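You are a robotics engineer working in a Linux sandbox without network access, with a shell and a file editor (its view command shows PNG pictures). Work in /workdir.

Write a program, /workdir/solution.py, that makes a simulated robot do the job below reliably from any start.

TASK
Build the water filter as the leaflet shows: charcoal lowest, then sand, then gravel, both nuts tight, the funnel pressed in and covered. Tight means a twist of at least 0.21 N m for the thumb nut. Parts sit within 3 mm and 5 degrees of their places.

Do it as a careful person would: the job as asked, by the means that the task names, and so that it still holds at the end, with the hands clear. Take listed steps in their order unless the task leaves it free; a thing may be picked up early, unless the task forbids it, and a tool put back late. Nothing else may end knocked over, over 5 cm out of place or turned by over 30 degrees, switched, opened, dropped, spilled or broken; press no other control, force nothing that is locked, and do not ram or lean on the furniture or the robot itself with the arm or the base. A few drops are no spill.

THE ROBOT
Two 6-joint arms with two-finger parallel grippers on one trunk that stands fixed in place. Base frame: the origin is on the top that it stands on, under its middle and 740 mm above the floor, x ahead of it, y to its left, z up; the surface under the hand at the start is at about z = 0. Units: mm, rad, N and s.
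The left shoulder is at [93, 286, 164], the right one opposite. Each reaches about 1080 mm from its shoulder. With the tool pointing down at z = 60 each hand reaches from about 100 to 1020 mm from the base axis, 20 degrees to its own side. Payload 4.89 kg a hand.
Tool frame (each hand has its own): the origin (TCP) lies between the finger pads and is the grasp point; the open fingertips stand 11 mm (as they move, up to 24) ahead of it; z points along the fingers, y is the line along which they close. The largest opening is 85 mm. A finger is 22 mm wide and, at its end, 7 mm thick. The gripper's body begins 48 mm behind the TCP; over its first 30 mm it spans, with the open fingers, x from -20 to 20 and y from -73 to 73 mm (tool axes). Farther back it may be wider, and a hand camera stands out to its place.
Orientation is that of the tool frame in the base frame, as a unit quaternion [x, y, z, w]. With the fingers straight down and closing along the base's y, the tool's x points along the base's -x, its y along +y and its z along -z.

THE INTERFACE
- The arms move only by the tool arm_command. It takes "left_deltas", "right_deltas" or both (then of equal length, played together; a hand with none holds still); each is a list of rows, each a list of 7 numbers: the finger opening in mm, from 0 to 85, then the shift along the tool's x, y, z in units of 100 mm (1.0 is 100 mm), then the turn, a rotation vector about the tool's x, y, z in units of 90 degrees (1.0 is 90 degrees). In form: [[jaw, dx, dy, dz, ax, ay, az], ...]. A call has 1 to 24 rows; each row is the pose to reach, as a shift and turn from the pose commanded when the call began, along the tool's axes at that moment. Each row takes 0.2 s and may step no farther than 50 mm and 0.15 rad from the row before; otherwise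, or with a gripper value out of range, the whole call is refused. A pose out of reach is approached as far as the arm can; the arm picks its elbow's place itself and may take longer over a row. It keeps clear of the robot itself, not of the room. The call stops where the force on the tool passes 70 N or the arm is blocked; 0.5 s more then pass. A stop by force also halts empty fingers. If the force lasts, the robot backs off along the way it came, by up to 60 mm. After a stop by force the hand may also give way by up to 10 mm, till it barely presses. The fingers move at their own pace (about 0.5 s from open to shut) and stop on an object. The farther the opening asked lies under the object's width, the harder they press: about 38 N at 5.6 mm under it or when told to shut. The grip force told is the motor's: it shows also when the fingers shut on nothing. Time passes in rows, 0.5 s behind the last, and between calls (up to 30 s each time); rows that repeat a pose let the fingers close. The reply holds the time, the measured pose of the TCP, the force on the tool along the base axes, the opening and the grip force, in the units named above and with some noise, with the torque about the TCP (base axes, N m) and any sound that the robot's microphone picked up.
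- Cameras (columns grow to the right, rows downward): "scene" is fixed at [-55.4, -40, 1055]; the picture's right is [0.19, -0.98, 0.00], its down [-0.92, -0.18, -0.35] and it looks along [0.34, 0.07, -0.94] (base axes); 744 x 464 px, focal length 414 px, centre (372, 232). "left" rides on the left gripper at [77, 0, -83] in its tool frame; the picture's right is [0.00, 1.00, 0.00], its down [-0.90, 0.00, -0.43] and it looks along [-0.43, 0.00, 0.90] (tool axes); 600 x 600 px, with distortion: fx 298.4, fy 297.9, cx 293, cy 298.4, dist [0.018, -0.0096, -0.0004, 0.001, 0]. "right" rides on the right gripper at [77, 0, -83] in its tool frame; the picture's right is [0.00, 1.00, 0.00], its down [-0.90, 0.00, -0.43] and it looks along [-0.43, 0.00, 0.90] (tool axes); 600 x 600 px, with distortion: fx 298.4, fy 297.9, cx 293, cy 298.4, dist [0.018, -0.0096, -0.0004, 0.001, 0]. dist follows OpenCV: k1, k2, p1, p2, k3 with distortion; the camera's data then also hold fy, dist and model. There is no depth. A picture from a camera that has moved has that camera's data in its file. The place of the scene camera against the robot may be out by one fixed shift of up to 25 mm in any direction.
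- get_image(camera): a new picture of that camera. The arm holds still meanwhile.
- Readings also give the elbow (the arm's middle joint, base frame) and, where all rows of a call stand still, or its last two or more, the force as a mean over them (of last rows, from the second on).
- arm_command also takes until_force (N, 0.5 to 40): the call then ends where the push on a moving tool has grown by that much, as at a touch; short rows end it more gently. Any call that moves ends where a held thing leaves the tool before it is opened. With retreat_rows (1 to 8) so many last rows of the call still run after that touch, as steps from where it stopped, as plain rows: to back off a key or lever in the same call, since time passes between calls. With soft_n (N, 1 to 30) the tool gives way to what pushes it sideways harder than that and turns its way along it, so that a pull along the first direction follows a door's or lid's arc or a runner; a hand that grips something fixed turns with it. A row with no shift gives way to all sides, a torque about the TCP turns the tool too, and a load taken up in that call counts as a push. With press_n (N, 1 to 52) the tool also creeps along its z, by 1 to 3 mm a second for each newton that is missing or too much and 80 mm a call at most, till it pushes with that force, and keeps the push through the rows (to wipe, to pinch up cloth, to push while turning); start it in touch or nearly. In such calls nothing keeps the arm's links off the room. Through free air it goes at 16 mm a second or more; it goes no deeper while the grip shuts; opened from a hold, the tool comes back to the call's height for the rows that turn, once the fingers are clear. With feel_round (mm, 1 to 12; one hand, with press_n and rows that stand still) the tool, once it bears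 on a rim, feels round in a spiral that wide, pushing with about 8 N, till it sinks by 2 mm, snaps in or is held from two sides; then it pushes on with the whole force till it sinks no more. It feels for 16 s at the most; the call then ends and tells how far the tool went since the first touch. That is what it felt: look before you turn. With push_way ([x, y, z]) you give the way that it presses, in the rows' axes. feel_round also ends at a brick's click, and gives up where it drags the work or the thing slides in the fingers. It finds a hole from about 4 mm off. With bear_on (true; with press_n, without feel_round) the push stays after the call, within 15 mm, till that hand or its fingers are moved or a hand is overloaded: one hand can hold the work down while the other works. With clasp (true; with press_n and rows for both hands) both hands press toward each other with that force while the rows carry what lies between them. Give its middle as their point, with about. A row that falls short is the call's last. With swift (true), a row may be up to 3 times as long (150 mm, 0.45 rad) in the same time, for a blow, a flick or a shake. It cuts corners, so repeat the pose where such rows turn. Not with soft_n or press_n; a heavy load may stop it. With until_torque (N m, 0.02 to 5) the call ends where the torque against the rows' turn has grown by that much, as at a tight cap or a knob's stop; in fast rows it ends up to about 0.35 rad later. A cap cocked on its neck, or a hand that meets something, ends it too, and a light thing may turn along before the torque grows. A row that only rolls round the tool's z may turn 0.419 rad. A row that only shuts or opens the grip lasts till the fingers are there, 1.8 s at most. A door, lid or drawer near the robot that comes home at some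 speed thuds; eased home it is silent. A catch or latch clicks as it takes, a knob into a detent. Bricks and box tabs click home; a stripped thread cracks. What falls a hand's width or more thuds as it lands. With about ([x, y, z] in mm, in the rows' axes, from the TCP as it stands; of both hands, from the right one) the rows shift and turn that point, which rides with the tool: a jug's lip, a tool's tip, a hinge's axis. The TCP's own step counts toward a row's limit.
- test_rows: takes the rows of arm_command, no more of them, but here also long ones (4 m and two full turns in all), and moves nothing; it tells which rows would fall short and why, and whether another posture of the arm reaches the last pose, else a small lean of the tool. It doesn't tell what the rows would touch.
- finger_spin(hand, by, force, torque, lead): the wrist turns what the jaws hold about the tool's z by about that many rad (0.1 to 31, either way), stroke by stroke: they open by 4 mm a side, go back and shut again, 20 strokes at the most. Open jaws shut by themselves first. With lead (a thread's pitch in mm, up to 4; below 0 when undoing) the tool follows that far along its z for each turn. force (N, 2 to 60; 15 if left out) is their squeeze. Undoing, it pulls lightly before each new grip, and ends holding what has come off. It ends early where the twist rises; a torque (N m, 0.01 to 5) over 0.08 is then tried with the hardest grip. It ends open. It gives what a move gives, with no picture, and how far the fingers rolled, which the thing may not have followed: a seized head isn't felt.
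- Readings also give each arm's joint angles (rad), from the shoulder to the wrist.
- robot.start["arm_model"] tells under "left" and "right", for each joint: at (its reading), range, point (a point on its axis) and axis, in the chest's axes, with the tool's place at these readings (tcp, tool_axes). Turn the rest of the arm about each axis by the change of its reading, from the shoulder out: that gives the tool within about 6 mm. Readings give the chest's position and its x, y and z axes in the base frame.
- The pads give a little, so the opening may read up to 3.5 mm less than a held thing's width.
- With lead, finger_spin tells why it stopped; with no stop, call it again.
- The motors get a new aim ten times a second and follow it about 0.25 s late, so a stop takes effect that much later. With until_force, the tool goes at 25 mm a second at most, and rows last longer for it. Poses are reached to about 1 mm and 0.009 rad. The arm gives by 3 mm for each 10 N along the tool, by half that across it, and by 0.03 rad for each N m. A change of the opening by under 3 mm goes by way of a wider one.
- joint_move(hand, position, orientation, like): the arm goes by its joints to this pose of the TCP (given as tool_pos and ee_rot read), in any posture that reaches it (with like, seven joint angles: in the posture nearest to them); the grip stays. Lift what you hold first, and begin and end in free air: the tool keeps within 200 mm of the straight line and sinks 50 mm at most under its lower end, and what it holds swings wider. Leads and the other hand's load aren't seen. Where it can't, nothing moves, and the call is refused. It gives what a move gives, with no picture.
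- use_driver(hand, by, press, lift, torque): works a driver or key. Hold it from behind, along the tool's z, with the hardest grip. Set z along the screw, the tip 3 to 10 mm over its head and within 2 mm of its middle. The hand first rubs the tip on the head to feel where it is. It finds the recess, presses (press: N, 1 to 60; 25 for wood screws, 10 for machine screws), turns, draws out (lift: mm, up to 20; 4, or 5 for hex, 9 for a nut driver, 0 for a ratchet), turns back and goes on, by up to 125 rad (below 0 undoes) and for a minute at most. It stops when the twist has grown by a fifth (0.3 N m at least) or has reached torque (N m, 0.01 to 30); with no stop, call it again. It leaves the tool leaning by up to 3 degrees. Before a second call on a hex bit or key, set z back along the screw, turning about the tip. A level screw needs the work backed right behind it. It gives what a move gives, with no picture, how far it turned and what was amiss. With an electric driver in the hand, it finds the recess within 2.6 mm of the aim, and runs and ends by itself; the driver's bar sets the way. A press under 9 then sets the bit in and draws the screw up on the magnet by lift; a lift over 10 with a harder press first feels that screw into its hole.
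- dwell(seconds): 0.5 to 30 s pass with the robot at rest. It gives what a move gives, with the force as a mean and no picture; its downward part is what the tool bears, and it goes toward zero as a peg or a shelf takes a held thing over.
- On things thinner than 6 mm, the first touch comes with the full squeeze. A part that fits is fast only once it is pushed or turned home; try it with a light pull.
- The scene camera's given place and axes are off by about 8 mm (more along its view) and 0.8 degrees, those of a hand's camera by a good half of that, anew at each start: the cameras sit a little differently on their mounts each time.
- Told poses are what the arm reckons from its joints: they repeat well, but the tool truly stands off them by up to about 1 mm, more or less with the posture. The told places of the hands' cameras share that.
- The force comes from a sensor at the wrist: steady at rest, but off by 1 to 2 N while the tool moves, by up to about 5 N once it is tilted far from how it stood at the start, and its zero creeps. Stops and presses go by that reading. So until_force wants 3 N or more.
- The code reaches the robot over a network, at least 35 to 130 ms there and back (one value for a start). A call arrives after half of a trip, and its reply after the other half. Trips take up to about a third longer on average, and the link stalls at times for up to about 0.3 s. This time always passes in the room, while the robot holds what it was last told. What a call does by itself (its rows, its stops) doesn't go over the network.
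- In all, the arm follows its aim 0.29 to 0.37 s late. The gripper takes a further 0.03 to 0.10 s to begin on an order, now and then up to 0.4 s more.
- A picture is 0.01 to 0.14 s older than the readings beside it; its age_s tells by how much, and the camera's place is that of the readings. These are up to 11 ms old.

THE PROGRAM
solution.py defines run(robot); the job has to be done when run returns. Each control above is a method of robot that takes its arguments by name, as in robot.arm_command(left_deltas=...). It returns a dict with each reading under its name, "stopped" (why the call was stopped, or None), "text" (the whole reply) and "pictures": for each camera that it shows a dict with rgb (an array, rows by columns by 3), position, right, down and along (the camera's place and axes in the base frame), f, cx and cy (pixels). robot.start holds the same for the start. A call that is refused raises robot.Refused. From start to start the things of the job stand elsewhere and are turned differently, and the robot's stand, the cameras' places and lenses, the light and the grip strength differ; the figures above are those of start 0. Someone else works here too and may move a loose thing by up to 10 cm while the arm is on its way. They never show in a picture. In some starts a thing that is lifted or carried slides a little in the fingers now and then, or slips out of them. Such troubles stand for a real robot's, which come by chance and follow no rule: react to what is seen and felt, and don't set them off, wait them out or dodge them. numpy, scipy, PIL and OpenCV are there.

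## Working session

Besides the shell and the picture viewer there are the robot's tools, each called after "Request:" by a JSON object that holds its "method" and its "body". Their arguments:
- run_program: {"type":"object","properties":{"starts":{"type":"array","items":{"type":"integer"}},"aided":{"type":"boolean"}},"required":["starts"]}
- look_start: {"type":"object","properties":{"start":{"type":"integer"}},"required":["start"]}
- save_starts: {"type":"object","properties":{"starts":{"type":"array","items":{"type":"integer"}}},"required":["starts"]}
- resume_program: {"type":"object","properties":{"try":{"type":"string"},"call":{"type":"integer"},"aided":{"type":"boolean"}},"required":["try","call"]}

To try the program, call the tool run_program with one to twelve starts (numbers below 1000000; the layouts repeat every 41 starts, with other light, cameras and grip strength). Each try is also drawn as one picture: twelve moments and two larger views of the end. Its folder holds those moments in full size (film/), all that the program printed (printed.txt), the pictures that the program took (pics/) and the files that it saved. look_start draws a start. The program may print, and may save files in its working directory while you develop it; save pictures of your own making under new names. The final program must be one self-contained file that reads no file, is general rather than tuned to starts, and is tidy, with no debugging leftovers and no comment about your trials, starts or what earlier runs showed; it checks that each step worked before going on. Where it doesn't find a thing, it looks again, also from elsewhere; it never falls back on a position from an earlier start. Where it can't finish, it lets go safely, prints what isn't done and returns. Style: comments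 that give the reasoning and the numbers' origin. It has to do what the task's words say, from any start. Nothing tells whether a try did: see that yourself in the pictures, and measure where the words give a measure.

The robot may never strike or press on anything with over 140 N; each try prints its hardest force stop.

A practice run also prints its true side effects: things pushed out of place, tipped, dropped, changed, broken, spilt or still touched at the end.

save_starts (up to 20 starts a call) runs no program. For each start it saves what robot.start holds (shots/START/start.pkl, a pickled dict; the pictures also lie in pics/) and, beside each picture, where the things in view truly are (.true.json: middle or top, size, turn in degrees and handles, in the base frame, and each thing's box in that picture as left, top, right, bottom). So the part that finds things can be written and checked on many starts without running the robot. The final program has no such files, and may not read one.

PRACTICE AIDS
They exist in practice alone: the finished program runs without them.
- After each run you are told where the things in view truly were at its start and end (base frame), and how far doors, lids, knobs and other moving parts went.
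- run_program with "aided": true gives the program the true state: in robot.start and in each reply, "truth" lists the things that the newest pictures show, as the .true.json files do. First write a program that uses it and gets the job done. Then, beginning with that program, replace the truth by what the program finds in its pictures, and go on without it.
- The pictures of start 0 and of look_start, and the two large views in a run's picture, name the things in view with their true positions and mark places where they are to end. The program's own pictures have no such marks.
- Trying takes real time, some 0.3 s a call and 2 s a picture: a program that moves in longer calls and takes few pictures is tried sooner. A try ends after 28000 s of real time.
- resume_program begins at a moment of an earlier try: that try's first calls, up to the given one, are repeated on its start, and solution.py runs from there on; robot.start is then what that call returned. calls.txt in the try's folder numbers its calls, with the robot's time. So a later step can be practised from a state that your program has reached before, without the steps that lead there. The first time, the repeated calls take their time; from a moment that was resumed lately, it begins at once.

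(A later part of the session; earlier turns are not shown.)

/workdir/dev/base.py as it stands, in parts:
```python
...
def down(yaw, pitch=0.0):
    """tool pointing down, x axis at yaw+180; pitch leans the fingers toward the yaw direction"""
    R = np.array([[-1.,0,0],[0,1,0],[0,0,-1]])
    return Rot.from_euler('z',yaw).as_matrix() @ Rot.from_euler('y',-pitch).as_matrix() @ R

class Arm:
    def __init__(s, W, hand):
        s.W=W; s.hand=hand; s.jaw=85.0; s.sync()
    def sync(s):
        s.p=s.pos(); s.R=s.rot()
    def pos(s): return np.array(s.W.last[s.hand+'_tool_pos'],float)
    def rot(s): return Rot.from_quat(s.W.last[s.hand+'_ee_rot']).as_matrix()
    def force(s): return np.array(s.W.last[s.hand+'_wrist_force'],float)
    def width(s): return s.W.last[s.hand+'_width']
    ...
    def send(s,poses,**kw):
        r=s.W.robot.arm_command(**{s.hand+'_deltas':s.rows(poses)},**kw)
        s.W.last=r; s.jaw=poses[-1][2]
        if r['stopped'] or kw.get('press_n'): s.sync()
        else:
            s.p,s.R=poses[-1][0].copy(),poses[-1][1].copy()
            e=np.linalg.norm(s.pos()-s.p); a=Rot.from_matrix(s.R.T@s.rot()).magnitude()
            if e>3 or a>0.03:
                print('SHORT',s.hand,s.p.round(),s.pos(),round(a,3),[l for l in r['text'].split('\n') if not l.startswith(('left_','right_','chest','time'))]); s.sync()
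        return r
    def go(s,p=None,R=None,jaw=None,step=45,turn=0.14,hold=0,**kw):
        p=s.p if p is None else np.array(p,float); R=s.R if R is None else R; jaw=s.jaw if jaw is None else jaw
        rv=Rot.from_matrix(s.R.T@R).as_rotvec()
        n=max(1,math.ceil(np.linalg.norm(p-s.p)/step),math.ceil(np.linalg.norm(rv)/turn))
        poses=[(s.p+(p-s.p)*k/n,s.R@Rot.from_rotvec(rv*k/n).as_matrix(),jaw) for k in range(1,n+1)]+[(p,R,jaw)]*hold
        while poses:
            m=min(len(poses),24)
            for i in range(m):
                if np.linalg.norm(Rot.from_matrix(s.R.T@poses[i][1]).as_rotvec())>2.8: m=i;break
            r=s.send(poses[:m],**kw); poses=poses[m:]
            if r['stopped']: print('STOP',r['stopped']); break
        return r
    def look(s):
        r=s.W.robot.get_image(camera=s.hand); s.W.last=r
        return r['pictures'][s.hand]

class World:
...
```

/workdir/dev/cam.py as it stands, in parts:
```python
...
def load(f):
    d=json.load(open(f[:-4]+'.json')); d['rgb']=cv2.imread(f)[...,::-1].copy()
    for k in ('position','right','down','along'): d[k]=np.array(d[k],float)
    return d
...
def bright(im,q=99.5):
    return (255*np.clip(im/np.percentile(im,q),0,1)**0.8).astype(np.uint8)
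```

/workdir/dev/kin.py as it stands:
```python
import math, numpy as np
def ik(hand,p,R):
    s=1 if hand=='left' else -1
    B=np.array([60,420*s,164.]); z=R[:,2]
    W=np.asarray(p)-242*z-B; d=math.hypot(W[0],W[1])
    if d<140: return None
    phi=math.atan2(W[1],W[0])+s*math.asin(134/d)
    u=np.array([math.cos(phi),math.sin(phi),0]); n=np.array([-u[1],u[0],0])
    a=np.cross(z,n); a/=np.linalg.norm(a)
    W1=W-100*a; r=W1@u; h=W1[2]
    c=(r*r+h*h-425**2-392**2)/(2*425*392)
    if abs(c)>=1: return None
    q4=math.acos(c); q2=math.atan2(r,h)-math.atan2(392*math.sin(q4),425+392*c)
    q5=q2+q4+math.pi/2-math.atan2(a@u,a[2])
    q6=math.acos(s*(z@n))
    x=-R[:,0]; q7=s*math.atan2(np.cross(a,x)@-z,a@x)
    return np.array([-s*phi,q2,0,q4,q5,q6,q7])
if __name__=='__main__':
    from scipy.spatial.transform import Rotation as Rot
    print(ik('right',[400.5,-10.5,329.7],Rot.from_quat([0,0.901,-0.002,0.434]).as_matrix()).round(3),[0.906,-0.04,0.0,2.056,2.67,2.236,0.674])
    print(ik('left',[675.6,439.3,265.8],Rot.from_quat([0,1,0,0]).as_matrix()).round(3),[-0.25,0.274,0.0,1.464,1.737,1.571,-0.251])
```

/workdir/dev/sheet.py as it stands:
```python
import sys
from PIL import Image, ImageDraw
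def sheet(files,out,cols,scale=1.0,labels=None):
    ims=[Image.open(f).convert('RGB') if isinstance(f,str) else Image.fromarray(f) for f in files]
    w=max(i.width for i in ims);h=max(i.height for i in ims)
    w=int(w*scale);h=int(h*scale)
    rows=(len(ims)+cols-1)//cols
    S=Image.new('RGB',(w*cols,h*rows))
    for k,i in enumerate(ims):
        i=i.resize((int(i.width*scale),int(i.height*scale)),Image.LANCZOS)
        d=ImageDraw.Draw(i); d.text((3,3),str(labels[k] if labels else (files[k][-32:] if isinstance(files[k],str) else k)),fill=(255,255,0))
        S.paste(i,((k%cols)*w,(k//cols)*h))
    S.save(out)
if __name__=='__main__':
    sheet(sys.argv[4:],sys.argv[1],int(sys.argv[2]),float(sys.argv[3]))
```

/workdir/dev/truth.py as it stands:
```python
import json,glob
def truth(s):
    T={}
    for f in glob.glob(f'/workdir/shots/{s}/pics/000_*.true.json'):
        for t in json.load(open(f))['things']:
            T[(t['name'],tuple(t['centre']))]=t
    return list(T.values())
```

```bash
cd /workdir; python3 - <<'E'
import sys,glob; sys.path.insert(0,'dev')
from sheet import sheet; from cam import *
f=sorted(glob.glob('runs/007_start2/pics/*[t].png')); f=[x for x in f if '000_' not in x]
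for x in f: print(x[-13:-4].strip('/'),load(x)['position'].round().astype(int).tolist(),end='; ')
sheet([bright(aim(load(x),[380,0,440],300,450)) for x in f[:5]],'view/a.png',5,0.85,labels=[x[-13:] for x in f[:5]])
g=[x for x in f[5:] if abs(load(x)['position'][0]-380)<4 and 290<load(x)['position'][2]<380]
sheet([bright(aim(load(x),[380,0,395],110,330)) for x in g],'view/b.png',6,1.0,labels=[x[-13:] for x in g])
E
```

```text
006_left [379, 261, 400]; 008_left [379, 261, 400]; 011_left [379, 261, 400]; 013_left [379, 261, 400]; 017_left [379, 261, 400]; 022_right [250, -177, 241]; 027_right [250, -177, 132]; 034_left [379, 170, 375]; 037_left [379, 150, 300]; 048_right [331, -258, 233]; 053_right [331, -257, 124]; 060_left [380, 170, 375]; 063_left [379, 150, 300]; 074_right [338, -179, 224]; 079_right [338, -179, 114]; 086_left [379, 171, 375]; 089_left [379, 151, 300]; 104_left [298, 235, 256]; 109_left [298, 235, 146]; 116_right [380, -170, 376]; 118_right [379, -150, 301]; 128_left [299, 452, 219]; 133_left [299, 451, 109]; 140_right [380, -177, 377]; 142_right [378, -143, 302]; 153_left [388, 314, 292]; 157_left [387, 314, 183]; 164_right [381, -170, 375]; 167_right [380, -150, 300]; 177_left [142, 327, 265]; 181_left [140, 328, 152]; 188_right [380, -171, 375]; 190_right [380, -150, 300]; 
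```

View /workdir/view/a.png

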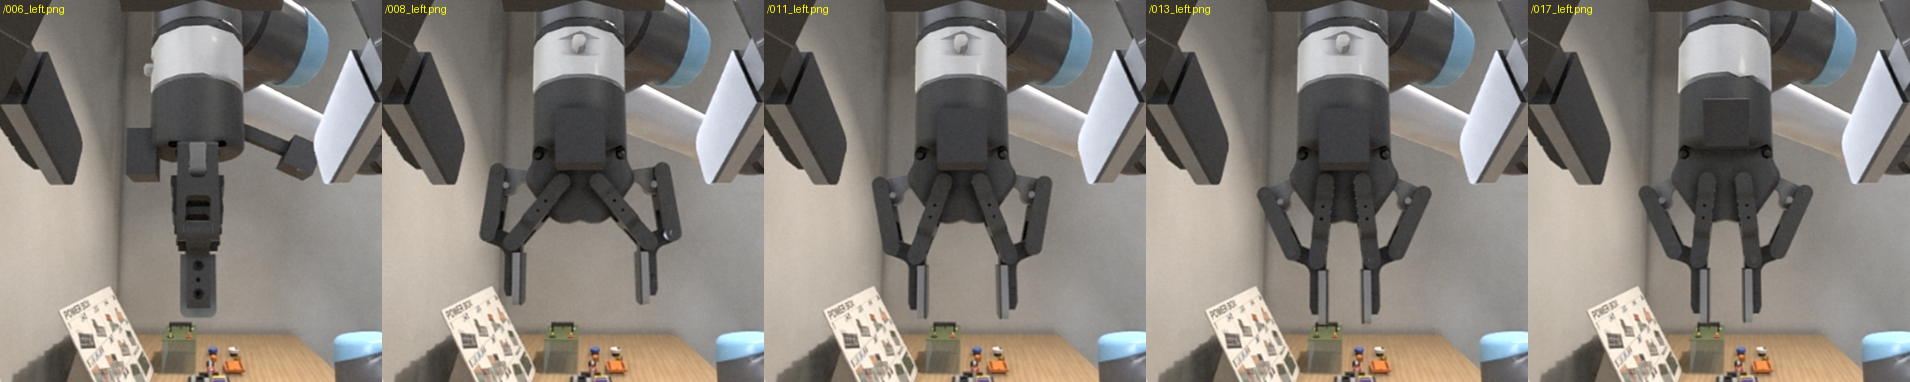

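View /workdir/view/b.png

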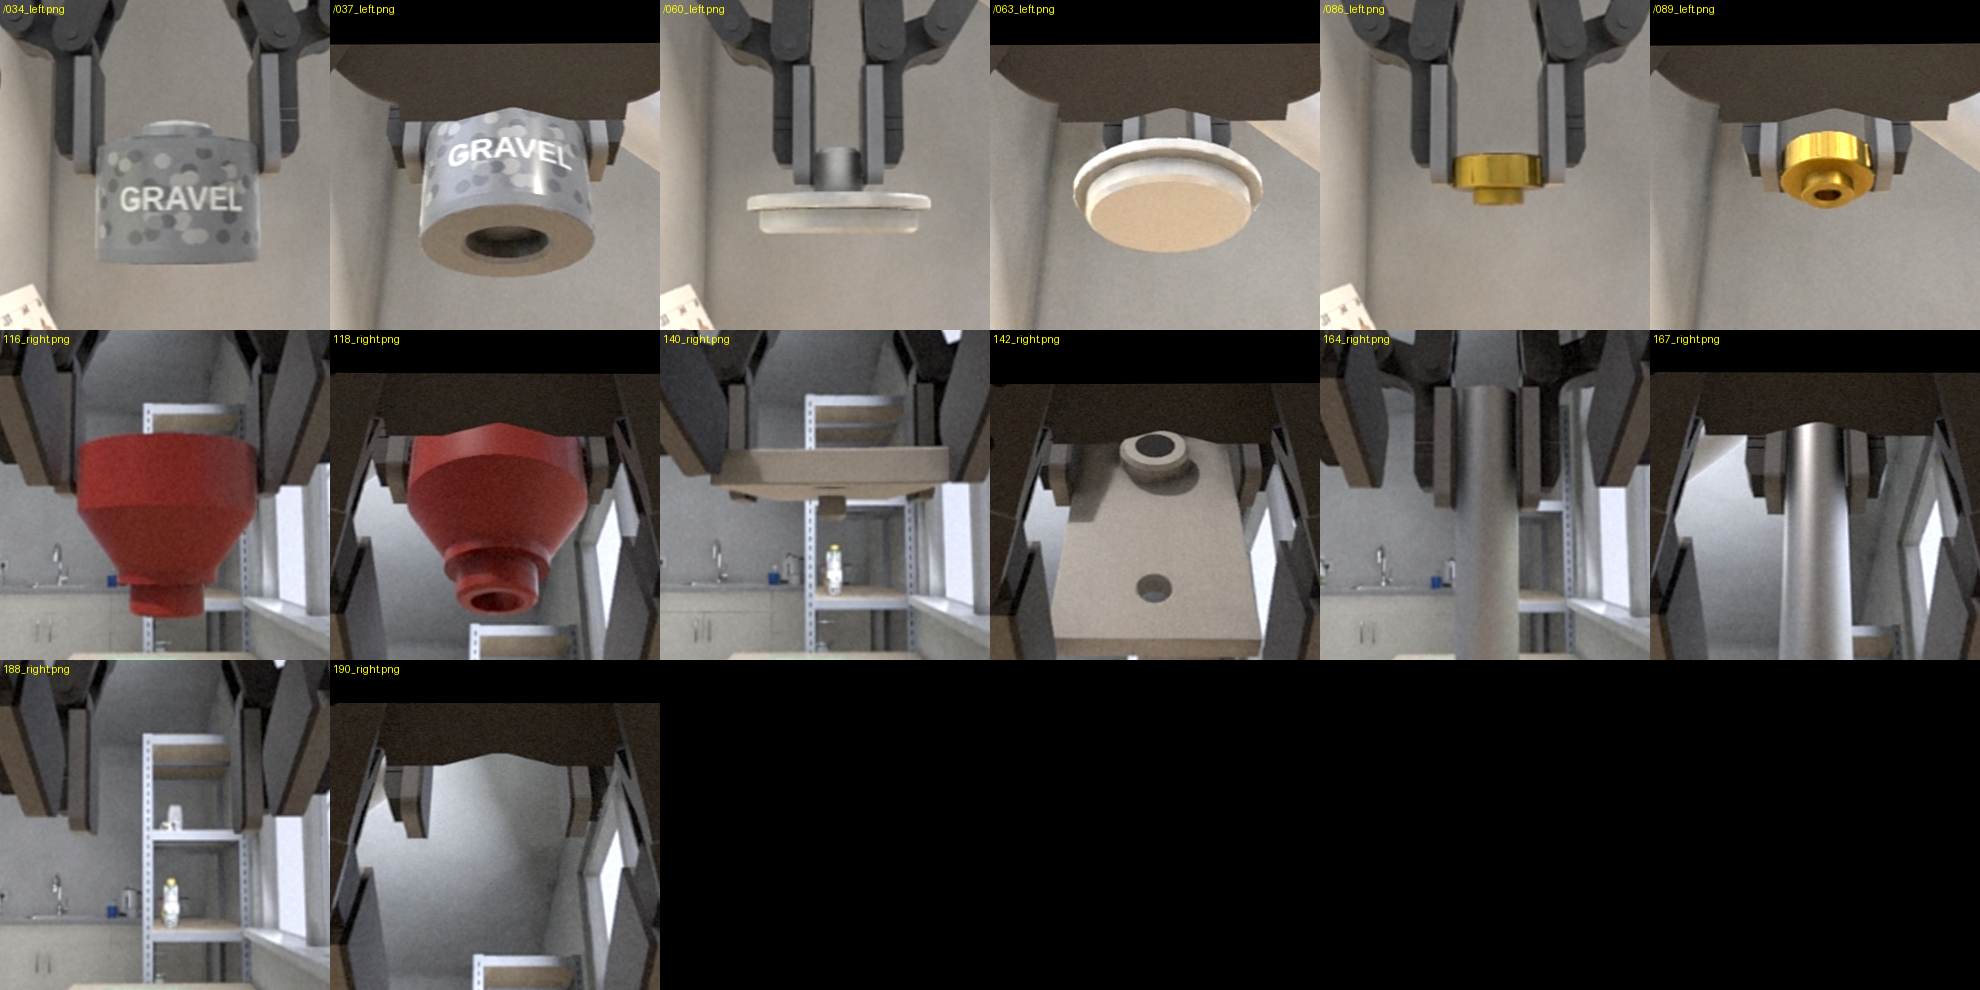

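```bash
cd /workdir; python3 - <<'E'
import sys; sys.path.insert(0,'dev')
from truth import *
for s in (35,): print(s,' | '.join(f"{t['name']} {[int(x) for x in t['centre']]} y{t['yaw']:.0f}" for t in truth(s)))
s=open('dev/base.py').read()
s=s.replace("if e>3 or a>0.03:","if e>8 or a>0.06 or 'out of reach' in r['text']:")
s=s.replace("print('SHORT',s.hand,s.p.round(),s.pos(),round(a,3),[l for l in r['text'].split('\\n') if not l.startswith(('left_','right_','chest','time'))])","print('SHORT',s.hand,s.p.round(),s.pos(),round(a,3),extra(r))")
s=s.replace("class Arm:","def extra(r): return [l for l in r['text'].split('\\n') if not l.startswith(('left_','right_','chest','time','left joints','right joints','stops so'))]\nclass Arm:")
s=s.replace("print('STOP',r['stopped'])","print('STOP',r['stopped'][:90])")
open('dev/base.py','w').write(s)
E
cat > dev/exp1.py <<'E'
def wrap(a,per=2*math.pi): return (a+per/2)%per-per/2
class X:
    def __init__(s,robot):
        s.robot=robot; s.W=World(robot); s.R=s.W.R; s.L=s.W.L; s.T={}
        s.tr(robot.get_image(camera='scene'))
    def tr(s,r):
        T={}
        for t in r['truth']: T.setdefault(t['name'],[]).append(t)
        s.T.update(T)
    def rep(s,A,msg=''):
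        r=s.W.last; print(msg,A.pos(),'F',A.force(),'T',r[A.hand+'_torque'],'w',A.width(),r[A.hand+'_grasp_force'],extra(r))
    def tell(s,*names):
        for n in names:
            for t in s.W.last['truth']:
                if t['name']==n: print('   truth',n,t['centre'],t['yaw'],t['tilt'],t['foot_top_z'])
    def pick(s,A,name,z,open_,yaw,w,k=0,off=0):
        c=np.array(s.T[name][k]['centre'])
        A.go([*A.p[:2],380]); A.go([c[0],c[1],380],down(yaw),open_); A.go([c[0],c[1],z+90],hold=1); A.look()
        t=min([u for u in s.W.last['truth'] if u['name']==name],key=lambda u:np.linalg.norm(u['centre']-c)); print(name,c,t['centre']); c=np.array(t['centre'])
        c=c+A.R[:,0]*off
        A.go([c[0],c[1],z+90]); A.go([c[0],c[1],z],step=20,hold=1)
        A.go(jaw=max(w-14,0)); s.rep(A,'gripped')
        A.go([c[0],c[1],z+30],step=15); A.go([c[0],c[1],380])
    def lower(s,A,xy,yaw,z1,z2,f=6,off=0):
        xy=np.array(xy[:2])+down(yaw)[:2,0]*off
        A.go([*xy,380],down(yaw)); A.go([*xy,z1],step=30,hold=2); A.look()
        A.go([*xy,z2],step=4,until_force=f); s.rep(A,'touch')
    def press(s,A,f,**kw):
        A.go(hold=5,press_n=f,**kw); s.rep(A,'press %d'%f)
    def leave(s,A,jaw,*names):
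        A.go(jaw=jaw); A.go([*A.p[:2],A.p[2]+30],step=15); A.go([*A.p[:2],380]); A.look(); s.tell(*names)
def run(robot):
    x=X(robot); R=x.R; L=x.L
    st=x.T['filter stand'][0]; C=np.array(st['centre']); ya=math.radians(st['yaw']); e=np.array([math.cos(ya),math.sin(ya),0])
    L.go([450,420,400])
    yr=wrap(ya+0.75,math.pi/2)
    x.pick(R,'steel cup',56,75,0,54); x.lower(R,C,yr,90,55); x.press(R,10); x.leave(R,64,'steel cup','filter stand'); R.go([430,-330,400])
    yp=math.radians(x.T['spout plate'][0]['yaw'])
    x.pick(L,'spout plate',28,75,wrap(yp,math.pi),54,off=8)
    x.lower(L,C,wrap(ya,math.pi),262,80,off=8); L.look(); x.tell('spout plate','filter stand')
    x.leave(L,64,'spout plate','filter stand'); L.go([450,420,400])
    for k,n in enumerate(('charcoal','sand','gravel')):
        n+=' cartridge'
        x.pick(R,n,43,75,0,52); x.lower(R,C,yr,150+38*k,110+38*k); x.press(R,10); x.press(R,25); x.leave(R,62,n,'filter stand')
    R.go([430,-330,400])
E
cat dev/base.py dev/exp1.py > solution.py
```

```text
35 filter stand [334, -36, 111] y-64 | steel cup [98, -178, 26] y-66 | spacer sleeve [445, 315, 59] y-90 | spacer sleeve [445, 265, 59] y-90 | spout plate [145, 179, 12] y-16 | top plate [364, 367, 10] y180 | charcoal cartridge [165, 80, 22] y-81 | sand cartridge [351, -190, 22] y41 | gravel cartridge [297, -283, 22] y158 | funnel lid [606, -304, 14] y180 | thumb nut [468, -145, 8] y-153 | thumb nut [275, -203, 8] y88 | funnel [582, 272, 26] y85 | leaflet [607, -2, 133] y-89 | parts holder [360, 245, 14] y-90 | red fuse [397, -390, 23] y-90
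```

Request:
{"method": "run_program", "body": {"starts": [35], "aided": true}}

```text
start 35: the program ran to its end; ended at 149 s after 99 calls; force stops 0; side effects: none; picture: runs/008_start35/film.png
truly, at the start (base frame, mm): filter stand middle [334.0, -36.0, 111.0], turned -64.0 degrees; steel cup middle [98.0, -178.0, 26.0], turned -66.0 degrees; spacer sleeve middle [445.0, 315.0, 59.0], turned -90.0 degrees; spacer sleeve middle [445.0, 265.0, 59.0], turned -90.0 degrees; spout plate middle [145.0, 179.0, 12.0], turned -16.0 degrees; top plate middle [364.0, 367.0, 10.0], turned 180.0 degrees; charcoal cartridge middle [165.0, 80.0, 22.0], turned -81.0 degrees; sand cartridge middle [351.0, -190.0, 22.0], turned 41.0 degrees; gravel cartridge middle [297.0, -283.0, 22.0], turned 158.0 degrees; funnel lid middle [606.0, -304.0, 14.0], turned 180.0 degrees; thumb nut middle [468.0, -145.0, 8.0], turned -153.0 degrees; thumb nut middle [275.0, -203.0, 8.0], turned 88.0 degrees; funnel middle [582.0, 272.0, 26.0], turned 85.0 degrees; leaflet middle [607.0, -2.0, 133.0], turned -89.0 degrees; parts holder middle [360.0, 245.0, 14.0], turned -90.0 degrees; red fuse middle [397.0, -390.0, 23.0], turned -90.0 degrees
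truly, at the end (base frame, mm): filter stand middle [334.0, -36.0, 111.0], turned -64.0 degrees; steel cup middle [334.0, -36.0, 38.0], turned -78.0 degrees; spacer sleeve middle [445.0, 315.0, 59.0], turned -90.0 degrees; spacer sleeve middle [445.0, 265.0, 59.0], turned -90.0 degrees; spout plate middle [335.0, -36.0, 83.0], turned -64.0 degrees; top plate middle [364.0, 367.0, 10.0], turned 180.0 degrees; charcoal cartridge middle [335.0, -36.0, 110.0], turned -101.0 degrees; sand cartridge middle [335.0, -36.0, 146.0], turned 20.0 degrees; gravel cartridge middle [335.0, -36.0, 182.0], turned 137.0 degrees; funnel lid middle [606.0, -304.0, 14.0], turned 180.0 degrees; thumb nut middle [468.0, -145.0, 8.0], turned -153.0 degrees; thumb nut middle [275.0, -203.0, 8.0], turned 88.0 degrees; funnel middle [582.0, 272.0, 26.0], turned 85.0 degrees; red fuse middle [397.0, -390.0, 23.0], turned -90.0 degrees; battery cell middle [317.0, -390.0, 38.0], turned -90.0 degrees; blue fuse middle [397.0, -426.0, 23.0], turned -90.0 degrees
 80.  22.] [165.0, 80.0, 22.0]
gripped [164.8  79.8  39.9] F [0.1 0.4 1.9] T [-0.04, -0.01, 0.0] w 51.1 28.1 []
STOP stopped in row 7 (right hand): the force on the tool changed by as much as was asked; the 
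touch [333.8 -35.9 128. ] F [0.9 0.1 1.2] T [0.03, 0.11, 0.0] w 51.1 27.5 ["stopped in row 7 (right hand): the force on the tool changed by as much as was asked; the commanded pose now lies on the row's line, as far along as the tool got"]
press 10 [333.9 -35.8 127.9] F [-0.8 -2.2 10.7] T [0.07, 0.21, 0.03] w 51.1 28.1 []
press 25 [334.  -35.8 127.9] F [-3.1 -0.8 23.2] T [-0.05, 0.25, 0.0] w 51.1 28.2 []
SHORT right [334. -36. 158.] [333.9 -36.  148.2] 0.0 []
   truth charcoal cartridge [335.0, -36.0, 110.0] -101.0 0 [88.0, 131.0]
   truth filter stand [334.0, -36.0, 111.0] -64.0 0 [0.0, 223.0]
sand cartridge [ 351. -190.   22.] [351.0, -190.0, 22.0]
gripped [ 350.3 -190.6   43.8] F [-0.1  0.1  2.4] T [-0.01, -0.02, 0.01] w 52.1 27.6 []
STOP stopped in row 7 (right hand): the force on the tool changed by as much as was asked; the 
touch [334.3 -36.  167.7] F [0.8 0.6 1.9] T [-0.06, 0.09, 0.0] w 52.1 27.6 ["stopped in row 7 (right hand): the force on the tool changed by as much as was asked; the commanded pose now lies on the row's line, as far along as the tool got"]
press 10 [334.4 -35.9 167.7] F [-0.5 -0.7  9. ] T [-0.07, 0.12, 0.0] w 52.1 27.5 []
press 25 [334.6 -35.7 167.6] F [-3.6 -2.8 23.9] T [-0.17, 0.13, -0.02] w 52.1 27.9 []
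SHORT right [335. -36. 198.] [333.7 -36.4 187.8] 0.0 []
   truth sand cartridge [336.0, -37.0, 146.0] 20.0 0 [124.0, 167.0]
   truth filter stand [334.0, -36.0, 111.0] -64.0 0 [0.0, 223.0]
gravel cartridge [ 297. -283.   22.] [297.0, -283.0, 22.0]
gripped [ 297.2 -282.7   43.3] F [0.3 0.2 0.9] T [-0.01, 0.05, 0.0] w 52.1 27.6 []
STOP stopped in row 8 (right hand): the force on the tool changed by as much as was asked; the 
touch [334.7 -35.6 203.6] F [-0.1  0.1  1.3] T [-0.04, -0.03, 0.02] w 52.1 27.6 ["stopped in row 8 (right hand): the force on the tool changed by as much as was asked; the commanded pose now lies on the row's line, as far along as the tool got"]
press 10 [334.8 -35.6 203.6] F [-0.6 -0.7  7.9] T [-0.04, 0.08, 0.01] w 52.1 28.2 []
press 25 [334.9 -35.6 203.5] F [-0.7 -0.5 22.1] T [-0.14, 0.18, -0.01] w 52.1 27.9 []
SHORT right [335. -36. 234.] [334.6 -35.4 223.7] 0.002 []
   truth gravel cartridge [335.0, -36.0, 182.0] 137.0 0 [160.0, 203.0]
   truth filter stand [334.0, -36.0, 111.0] -64.0 0 [0.0, 223.0]
```

```bash
cd /workdir; cat $(ls -d runs/* | tail -1)/printed.txt | cut -c1-250 | head -32
```

```text
steel cup [  98. -178.   26.] [98.0, -178.0, 26.0]
gripped [  97.3 -177.7   56.4] F [-0.1  0.5  1.4] T [-0.11, -0.02, 0.0] w 53.9 27.5 []
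STOP stopped in row 12 (right hand): the held thing left the tool; the commanded pose is now th
STOP stopped in row 3 (right hand): the force on the tool changed by as much as was asked; the 
touch [333.9 -35.6  87.1] F [0.3 0.1 1.8] T [-0.03, 0.05, -0.01] w 40.0 0.0 ["stopped in row 3 (right hand): the force on the tool changed by as much as was asked; the commanded pose now lies on the row's line, as far along as the tool got"]
press 10 [334.1 -35.4  86.8] F [-1.4  0.2 10.7] T [0.02, 0.06, 0.0] w 40.9 1.5 []
   truth steel cup [334.0, -36.0, 38.0] -78.0 0 [12.0, 64.0]
   truth filter stand [334.0, -36.0, 111.0] -64.0 0 [0.0, 223.0]
spout plate [145. 179.  12.] [145.0, 179.0, 12.0]
gripped [137.3 181.5  27.9] F [-0.7  0.1  0.2] T [0.0, -0.08, 0.02] w 53.9 27.8 []
STOP stopped in row 16 (left hand): the force on the tool changed by as much as was asked; the 
touch [330.8 -28.9 113.3] F [-0.7  0.7  1.5] T [0.05, -0.03, 0.02] w 53.9 28.1 ["stopped in row 16 (left hand): the force on the tool changed by as much as was asked; the commanded pose now lies on the row's line, as far along as the tool got"]
   truth spout plate [334.0, -36.0, 98.0] -64.0 0 [85.0, 110.0]
   truth filter stand [334.0, -36.0, 111.0] -64.0 0 [0.0, 223.0]
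   truth spout plate [334.0, -36.0, 83.0] -64.0 0 [71.0, 95.0]
   truth filter stand [334.0, -36.0, 111.0] -64.0 0 [0.0, 223.0]
charcoal cartridge [165.  80.  22.] [165.0, 80.0, 22.0]
gripped [164.8  79.8  39.9] F [0.1 0.4 1.9] T [-0.04, -0.01, 0.0] w 51.1 28.1 []
STOP stopped in row 7 (right hand): the force on the tool changed by as much as was asked; the 
touch [333.8 -35.9 128. ] F [0.9 0.1 1.2] T [0.03, 0.11, 0.0] w 51.1 27.5 ["stopped in row 7 (right hand): the force on the tool changed by as much as was asked; the commanded pose now lies on the row's line, as far along as the tool got"]
press 10 [333.9 -35.8 127.9] F [-0.8 -2.2 10.7] T [0.07, 0.21, 0.03] w 51.1 28.1 []
press 25 [334.  -35.8 127.9] F [-3.1 -0.8 23.2] T [-0.05, 0.25, 0.0] w 51.1 28.2 []
SHORT right [334. -36. 158.] [333.9 -36.  148.2] 0.0 []
   truth charcoal cartridge [335.0, -36.0, 110.0] -101.0 0 [88.0, 131.0]
   truth filter stand [334.0, -36.0, 111.0] -64.0 0 [0.0, 223.0]
sand cartridge [ 351. -190.   22.] [351.0, -190.0, 22.0]
gripped [ 350.3 -190.6   43.8] F [-0.1  0.1  2.4] T [-0.01, -0.02, 0.01] w 52.1 27.6 []
STOP stopped in row 7 (right hand): the force on the tool changed by as much as was asked; the 
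touch [334.3 -36.  167.7] F [0.8 0.6 1.9] T [-0.06, 0.09, 0.0] w 52.1 27.6 ["stopped in row 7 (right hand): the force on the tool changed by as much as was asked; the commanded pose now lies on the row's line, as far along as the tool got"]
press 10 [334.4 -35.9 167.7] F [-0.5 -0.7  9. ] T [-0.07, 0.12, 0.0] w 52.1 27.5 []
press 25 [334.6 -35.7 167.6] F [-3.6 -2.8 23.9] T [-0.17, 0.13, -0.02] w 52.1 27.9 []
SHORT right [335. -36. 198.] [333.7 -36.4 187.8] 0.0 []
```

```bash
cd /workdir; tail -2 runs/008_start35/calls.txt; python3 - <<'E'
s=open('dev/exp1.py').read()
s=s[:s.index('def run')]
s=s.replace("s.rep(A,'press %d'%f)","s.rep(A,'press %d'%f); A.p=A.p+A.R[:,2]*0.4*f; A.go(A.p-A.R[:,2]*0.4*f,hold=2); s.rep(A,'unloaded')")
s=s.replace("w',A.width(),r[A.hand+'_grasp_force'],extra(r))","w',A.width(),r[A.hand+'_grasp_force'],[l[:200] for l in extra(r) if 'changed by as much' not in l])")
s+='''
def run(robot):
    x=X(robot); R=x.R; L=x.L
    C=np.array([334.3,-36,0]); ya=math.radians(-64); e=np.array([math.cos(ya),math.sin(ya),0])
    for k,sg in enumerate((1,-1)):
        x.pick(L,'spacer sleeve',108,40,0,20,k=k); x.lower(L,C+sg*55*e,ya,335,300); x.lower(L,C+sg*55*e,ya,330,180) if L.p[2]>301 else L.go([*L.p[:2],185],until_force=6); x.rep(L); x.leave(L,34,'spacer sleeve','filter stand')
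    x.pick(L,'top plate',23,75,0,54)
    x.lower(L,C,ya,255,205); x.press(L,10); x.leave(L,64,'top plate','filter stand'); L.go([450,420,400])
    for k,(c,sg) in enumerate((([468,-145,8],1),([275,-203,8],-1))):
        x.T['thumb nut']=[{'centre':c}]
        x.pick(R,'thumb nut',29,50,0,30); x.lower(R,C+sg*55*e,0,262,235,f=4)
        for i in range(3):
            r=robot.finger_spin(hand='right',by=12 if i==0 else 31,force=15,torque=0.3,lead=1.25 if k==0 else 2); x.W.last=r; R.sync(); x.rep(R,'spin'); print(r['time_s'],[k for k in r if not k.startswith(('left','right'))], r['right_joint angles'],r['right_width']); R.jaw=r['right_width']
            R.look(); x.tell('thumb nut','filter stand')
            if i and 'twist' in r['text'] and 'tight' in r['text']: break
        x.leave(R,50,'thumb nut','filter stand')
    R.go([430,-330,400])
    x.pick(L,'funnel',54,80,0,58); x.lower(L,C,ya,290,240); L.look(); x.tell('funnel')
    for f in (10,20,30,45):
        x.press(L,f); L.look(); x.tell('funnel')
    x.leave(L,70,'funnel','filter stand'); L.go([450,420,400])
    x.pick(R,'funnel lid',39,40,0,16); x.lower(R,C,0,320,260); x.press(R,10); x.leave(R,40,'funnel lid','funnel','filter stand'); R.go([430,-330,400])
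'''
open('dev/exp2.py','w').write(s)
E
cat dev/base.py dev/exp2.py > solution.py
```

```text
98 146.4 s get_image
99 148.5 s arm_command
```

Request:
{"method": "resume_program", "body": {"try": "008_start35", "call": 99, "aided": true}}

```text
start 35: the program ran to its end; ended at 539 s after 155 calls; force stops 0; side effects: none; picture: runs/009_start35/film.png
truly, at the start (base frame, mm): filter stand middle [334.0, -36.0, 111.0], turned -64.0 degrees; steel cup middle [98.0, -178.0, 26.0], turned -66.0 degrees; spacer sleeve middle [445.0, 315.0, 59.0], turned -90.0 degrees; spacer sleeve middle [445.0, 265.0, 59.0], turned -90.0 degrees; spout plate middle [145.0, 179.0, 12.0], turned -16.0 degrees; top plate middle [364.0, 367.0, 10.0], turned 180.0 degrees; charcoal cartridge middle [165.0, 80.0, 22.0], turned -81.0 degrees; sand cartridge middle [351.0, -190.0, 22.0], turned 41.0 degrees; gravel cartridge middle [297.0, -283.0, 22.0], turned 158.0 degrees; funnel lid middle [606.0, -304.0, 14.0], turned 180.0 degrees; thumb nut middle [468.0, -145.0, 8.0], turned -153.0 degrees; thumb nut middle [275.0, -203.0, 8.0], turned 88.0 degrees; funnel middle [582.0, 272.0, 26.0], turned 85.0 degrees; leaflet middle [607.0, -2.0, 133.0], turned -89.0 degrees; parts holder middle [360.0, 245.0, 14.0], turned -90.0 degrees; red fuse middle [397.0, -390.0, 23.0], turned -90.0 degrees
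truly, at the end (base frame, mm): filter stand middle [334.0, -37.0, 111.0], turned -64.0 degrees; steel cup middle [334.0, -37.0, 38.0], turned -78.0 degrees; spacer sleeve middle [358.0, -87.0, 142.0], turned -154.0 degrees; spacer sleeve middle [310.0, 13.0, 142.0], turned -154.0 degrees; spout plate middle [334.0, -37.0, 83.0], turned -64.0 degrees; top plate middle [357.0, 229.0, 27.0], turned 157.0 degrees; charcoal cartridge middle [335.0, -38.0, 110.0], turned -101.0 degrees; sand cartridge middle [336.0, -38.0, 146.0], turned 20.0 degrees; gravel cartridge middle [335.0, -38.0, 182.0], turned 136.0 degrees; funnel lid middle [334.0, -36.0, 261.0], turned 174.0 degrees; thumb nut middle [358.0, -87.0, 212.0], turned -150.0 degrees; thumb nut middle [310.0, 14.0, 219.0], turned -37.0 degrees; funnel middle [334.0, -36.0, 229.0], turned 15.0 degrees; red fuse middle [397.0, -390.0, 23.0], turned -90.0 degrees; battery cell middle [317.0, -390.0, 38.0], turned -90.0 degrees; blue fuse middle [397.0, -426.0, 23.0], turned -90.0 degrees
7.0, 212.0] -150.0 0 [204.0, 219.0]
   truth thumb nut [310.0, 14.0, 219.0] -36.0 0 [212.0, 227.0]
   truth filter stand [334.0, -37.0, 111.0] -64.0 0 [0.0, 223.0]
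   truth thumb nut [358.0, -87.0, 212.0] -150.0 0 [204.0, 219.0]
   truth thumb nut [310.0, 14.0, 219.0] -37.0 0 [212.0, 227.0]
   truth filter stand [334.0, -37.0, 111.0] -64.0 0 [0.0, 223.0]
funnel [582. 272.  26.] [582.0, 272.0, 26.0]
gripped [580.8 273.6  55.8] F [-0.4 -1.   1.8] T [0.1, -0.02, -0.01] w 57.7 27.4 []
STOP stopped in row 10 (left hand): the force on the tool changed by as much as was asked; the 
touch [334.5 -35.8 258.7] F [-0.5 -0.7  1.1] T [0.12, -0.06, -0.01] w 57.4 27.7 []
   truth funnel [335.0, -38.0, 229.0] 13.0 1 [203.0, 256.0]
press 10 [334.3 -36.  258.5] F [-0.8  0.1  9.7] T [0.08, -0.08, -0.03] w 57.4 27.7 []
unloaded [334.4 -36.1 258.7] F [ 0.2 -1.   0.7] T [0.12, -0.01, -0.02] w 57.4 27.9 []
   truth funnel [335.0, -38.0, 229.0] 13.0 1 [203.0, 255.0]
press 20 [334.5 -36.3 258.4] F [-1.3  0.9 18.3] T [0.15, 0.0, -0.03] w 57.4 28.1 []
unloaded [334.1 -35.8 258.7] F [-0.2 -0.8  2.4] T [0.12, -0.04, -0.02] w 57.4 28.3 []
   truth funnel [335.0, -38.0, 229.0] 13.0 1 [203.0, 255.0]
press 30 [334.4 -36.2 255.7] F [-0.6 -0.2 28.6] T [0.05, 0.03, -0.02] w 57.4 27.7 []
unloaded [333.9 -35.7 256.2] F [-0.1 -0.6  2.9] T [0.12, -0.06, -0.03] w 57.4 27.6 []
   truth funnel [334.0, -37.0, 229.0] 14.0 1 [202.0, 256.0]
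press 45 [334.6 -36.1 243.8] F [-0.7 -0.3 27.3] T [0.14, 0.02, 0.01] w 56.7 28.3 []
unloaded [333.6 -35.1 249.7] F [-0.3 -0.7 -0.9] T [0.12, -0.03, -0.02] w 56.7 28.1 []
   truth funnel [334.0, -36.0, 235.0] 15.0 1 [208.0, 261.0]
   truth funnel [334.0, -36.0, 229.0] 15.0 0 [203.0, 255.0]
   truth filter stand [334.0, -37.0, 111.0] -64.0 0 [0.0, 223.0]
SHORT left [450. 420. 400.] [449.1 419.  409.4] 0.01 []
funnel lid [ 606. -304.   14.] [606.0, -304.0, 14.0]
gripped [ 606.2 -303.4   39.3] F [0.8 0.  1.2] T [0.01, 0.08, -0.01] w 16.1 27.5 []
STOP stopped in row 10 (right hand): the force on the tool changed by as much as was asked; the
touch [334.8 -35.8 287. ] F [0.9 0.2 1.6] T [-0.03, 0.12, -0.02] w 16.1 28.4 []
press 10 [335.1 -35.5 286.8] F [ 0.4 -0.6 10.4] T [-0.06, 0.2, -0.02] w 16.1 28.1 []
unloaded [334.7 -35.5 287.1] F [0.1 0.5 0.5] T [-0.02, 0.04, -0.02] w 16.1 28.1 []
   truth funnel lid [334.0, -36.0, 261.0] 174.0 0 [248.0, 275.0]
   truth funnel [334.0, -36.0, 229.0] 15.0 0 [203.0, 255.0]
   truth filter stand [334.0, -37.0, 111.0] -64.0 0 [0.0, 223.0]
```

```bash
cd /workdir; cat $(ls -d runs/* | tail -1)/printed.txt | cut -c1-420 | grep -v '^STOP.*changed by' | head -60
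```

```text
spacer sleeve [445. 315.  59.] [445.0, 315.0, 59.0]
gripped [445.3 315.3 108.2] F [-0.3 -0.6  0.9] T [0.03, -0.02, 0.01] w 20.1 28.1 []
touch [357.9 -85.2 299.5] F [-0.4 -0.6 -0.4] T [0.08, -0.04, -0.01] w 20.1 28.0 []
 [358.2 -85.8 191.3] F [ 0.  -1.5  1.7] T [0.09, -0.02, 0.0] w 20.1 27.8 []
   truth spacer sleeve [358.0, -86.0, 142.0] -154.0 0 [88.0, 197.0]
   truth spacer sleeve [445.0, 265.0, 59.0] -90.0 0 [5.0, 114.0]
   truth filter stand [334.0, -36.0, 111.0] -64.0 0 [0.0, 223.0]
spacer sleeve [445. 265.  59.] [445.0, 265.0, 59.0]
gripped [445.8 265.6 108.2] F [-0.4 -0.9  0.5] T [0.07, -0.03, 0.0] w 20.1 28.1 []
touch [310.4  13.9 299.4] F [-0.1 -0.2 -0.3] T [0.02, 0.01, 0.0] w 20.1 28.2 []
 [310.4  13.6 191.4] F [-0.3 -0.8  0.8] T [0.14, -0.07, 0.0] w 20.1 28.0 []
   truth spacer sleeve [358.0, -86.0, 142.0] -154.0 0 [88.0, 197.0]
   truth spacer sleeve [310.0, 14.0, 142.0] -154.0 0 [88.0, 197.0]
   truth filter stand [334.0, -36.0, 111.0] -64.0 0 [0.0, 223.0]
top plate [364. 367.  10.] [364.0, 367.0, 10.0]
gripped [364.  368.1  25.1] F [-2.3 -1.   4.5] T [-0.01, -0.2, -0.09] w 53.9 27.6 []
STOP stopped in row 5 (left hand): the held thing left the tool; the commanded pose is now the 
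touch [336.5 -34.9 218.5] F [-0.7  0.   1. ] T [0.06, -0.05, -0.01] w 40.0 0.0 []
press 10 [336.5 -35.3 218. ] F [-1.   0.9 11.4] T [-0.07, 0.02, -0.01] w 40.9 2.1 []
unloaded [336.6 -35.  218.4] F [-0.7 -0.4  2.8] T [0.04, -0.06, -0.02] w 40.0 0.3 []
   truth top plate [357.0, 229.0, 27.0] 157.0 0 [17.0, 36.0]
   truth filter stand [334.0, -36.0, 111.0] -64.0 0 [0.0, 223.0]
thumb nut [ 468 -145    8] [468.0, -145.0, 8.0]
gripped [ 468.7 -146.1   28.5] F [ 1.4 -0.2  1.3] T [0.0, 0.17, -0.01] w 30.1 27.8 []
touch [359.  -86.3 240.3] F [ 0.2 -0.4  1.3] T [-0.02, 0.1, 0.01] w 30.1 27.7 []
spin [358.7 -86.3 238.2] F [ 1.2 -0.5  0.7] T [0.08, 0.17, -0.02] w 45.0 0.0 ['fingers rolled: 12.008', 'strokes: 6']
307.1 ['stopped', 'text', 'time_s', 'chest position', 'chest axes', 'fingers rolled', 'strokes', 'truth', 'pictures'] [0.543, -0.112, 0.0, 1.955, 1.834, 1.58, -0.024] 45.0
   truth thumb nut [358.0, -87.0, 217.0] -121.0 0 [210.0, 225.0]
   truth thumb nut [275.0, -203.0, 8.0] 88.0 0 [0.0, 15.0]
   truth filter stand [334.0, -36.0, 111.0] -64.0 0 [0.0, 223.0]
spin [358.6 -86.9 234.2] F [0.7 0.4 1.1] T [-0.04, 0.1, 0.0] w 45.0 0.1 ['fingers rolled: 18.326', 'strokes: 7']
373.2 ['stopped', 'text', 'time_s', 'chest position', 'chest axes', 'fingers rolled', 'strokes', 'truth', 'pictures'] [0.536, -0.11, 0.0, 1.962, 1.838, 1.569, 2.574] 45.0
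   truth thumb nut [358.0, -87.0, 213.0] -92.0 0 [206.0, 221.0]
   truth thumb nut [275.0, -203.0, 8.0] 88.0 0 [0.0, 15.0]
   truth filter stand [334.0, -36.0, 111.0] -65.0 0 [0.0, 223.0]
spin [358.3 -87.2 232.4] F [0.3 0.  0.6] T [0.01, 0.03, -0.02] w 45.3 0.1 ['fingers rolled: 7.313', 'strokes: 5', 'stopped: the twist at the wrist rose to the torque asked for']
420.1 ['stopped', 'text', 'time_s', 'chest position', 'chest axes', 'fingers rolled', 'strokes', 'truth', 'pictures'] [0.539, -0.108, 0.0, 1.967, 1.845, 1.576, -0.258] 45.3
   truth thumb nut [358.0, -87.0, 212.0] -150.0 0 [204.0, 219.0]
   truth thumb nut [275.0, -203.0, 8.0] 88.0 0 [0.0, 15.0]
   truth filter stand [334.0, -37.0, 111.0] -65.0 0 [0.0, 223.0]
   truth thumb nut [358.0, -87.0, 212.0] -150.0 0 [204.0, 219.0]
   truth thumb nut [275.0, -203.0, 8.0] 88.0 0 [0.0, 15.0]
   truth filter stand [334.0, -37.0, 111.0] -65.0 0 [0.0, 223.0]
thumb nut [ 275 -203    8] [275.0, -203.0, 8.0]
gripped [ 274.8 -203.1   29.5] F [1.1 0.2 0.1] T [-0.01, 0.11, -0.02] w 30.1 27.7 []
touch [310.   13.4 250.6] F [0.8 0.  0. ] T [0.05, 0.17, -0.02] w 29.1 27.6 []
spin [308.8  14.6 251.3] F [ 1.2 -0.1  0.5] T [-0.01, 0.11, -0.01] w 0.0 21.7 ['fingers rolled: 1.92', 'strokes: 2', 'stopped: the grip shut on nothing']
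460.1 ['stopped', 'text', 'time_s', 'chest position', 'chest axes', 'fingers rolled', 'strokes', 'truth', 'pictures'] [0.78, 0.003, 0.0, 1.813, 1.822, 1.571, -0.436] 0.0
   truth thumb nut [358.0, -87.0, 212.0] -150.0 0 [204.0, 219.0]
   truth thumb nut [310.0, 14.0, 219.0] -36.0 0 [212.0, 227.0]
   truth filter stand [334.0, -37.0, 111.0] -64.0 0 [0.0, 223.0]
spin [308.8  14.7 251.3] F [0.8 0.2 0.4] T [-0.03, 0.14, -0.02] w 0.0 21.6 ['fingers rolled: 0.0', 'strokes: 0', 'stopped: the jaws are shut, and hold nothing']
462.4 ['stopped', 'text', 'time_s', 'chest position', 'chest axes', 'fingers rolled', 'strokes', 'truth', 'pictures'] [0.78, 0.003, 0.0, 1.813, 1.822, 1.571, -0.436] 0.0
   truth thumb nut [358.0, -87.0, 212.0] -150.0 0 [204.0, 219.0]
   truth thumb nut [310.0, 14.0, 219.0] -36.0 0 [212.0, 227.0]
   truth filter stand [334.0, -37.0, 111.0] -64.0 0 [0.0, 223.0]
spin [308.8  14.7 251.3] F [0.8 0.1 0.2] T [-0.01, 0.13, -0.02] w 0.0 22.2 ['fingers rolled: 0.0', 'strokes: 0', 'stopped: the jaws are shut, and hold nothing']
464.6 ['stopped', 'text', 'time_s', 'chest position', 'chest axes', 'fingers rolled', 'strokes', 'truth', 'pictures'] [0.78, 0.003, 0.0, 1.813, 1.822, 1.571, -0.436] 0.0
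   truth thumb nut [358.0, -87.0, 212.0] -150.0 0 [204.0, 219.0]
   truth thumb nut [310.0, 14.0, 219.0] -36.0 0 [212.0, 227.0]
```

```bash
cd /workdir
cat > dev/exp3.py <<'E'
def run(robot):
    W=World(robot); log=[]
    def shot(A,tag):
        rd={k:v for k,v in W.last.items() if k.startswith(A.hand)}
        p=A.look(); log.append(dict(tag=tag,hand=A.hand,cam={k:v for k,v in p.items() if k!='rgb'},truth=W.last['truth'],before=rd,after={k:v for k,v in W.last.items() if k.startswith(A.hand)},text=W.last['text']))
        W.last=dict(keep,**{})
    def go(A,*a,**k):
        nonlocal keep
        keep=A.go(*a,**k)
    keep=W.last
    T={}
    for A in (W.L,W.R): go(A,[*A.p[:2],400])
    for A,s in ((W.L,1),(W.R,-1)): go(A,[450,s*470,420])
    for A,s in ((W.L,1),(W.R,-1)):
        for x,y,z,yaw,pitch in ((500,400,340,0,-0.25),(480,130,340,-40,-0.25),(400,120,340,80,-0.25),(230,60,340,100,-0.1),(260,200,340,-80,-0.25)):
            go(A,[x,s*y,z],down(s*math.radians(yaw),pitch),hold=2); shot(A,'survey')
            for t in log[-1]['truth']: T[t['name']]=t
        C=np.array(T['filter stand']['centre']); ya=math.radians(T['filter stand']['yaw'])
        y0=(ya+math.pi/2+s*0.7+math.pi/2)%math.pi-math.pi/2-s*0.7
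        for dy in (0,s*math.pi if s*y0<-1.2 else -s*math.pi):
            go(A,[C[0],C[1],340],down(y0+dy/2)); go(A,[C[0],C[1],340],down(y0+dy))
            go(A,[C[0],C[1],275],hold=2); shot(A,'stand')
        go(A,[C[0],C[1],340],down(y0+dy/2)); go(A,[C[0],C[1],340],down(y0))
        for n in (('spout plate','top plate','funnel') if s>0 else ('steel cup','thumb nut','funnel lid')):
            if n not in T: continue
            c=np.array(T[n]['centre'])
            if np.hypot(c[0]-60,c[1]-420*s)<250 or np.hypot(*(c-C)[:2])<170 or c[0]>480 or c[0]<150: continue
            go(A,[c[0],c[1],340],down(0)); go(A,[c[0],c[1],135],hold=2); shot(A,n); go(A,[c[0],c[1],340])
        go(A,[450,s*470,420],down(0))
    pickle.dump(log,open('log.pkl','wb'))
E
cat dev/base.py dev/exp3.py > solution.py
```

```text
(no output)
```

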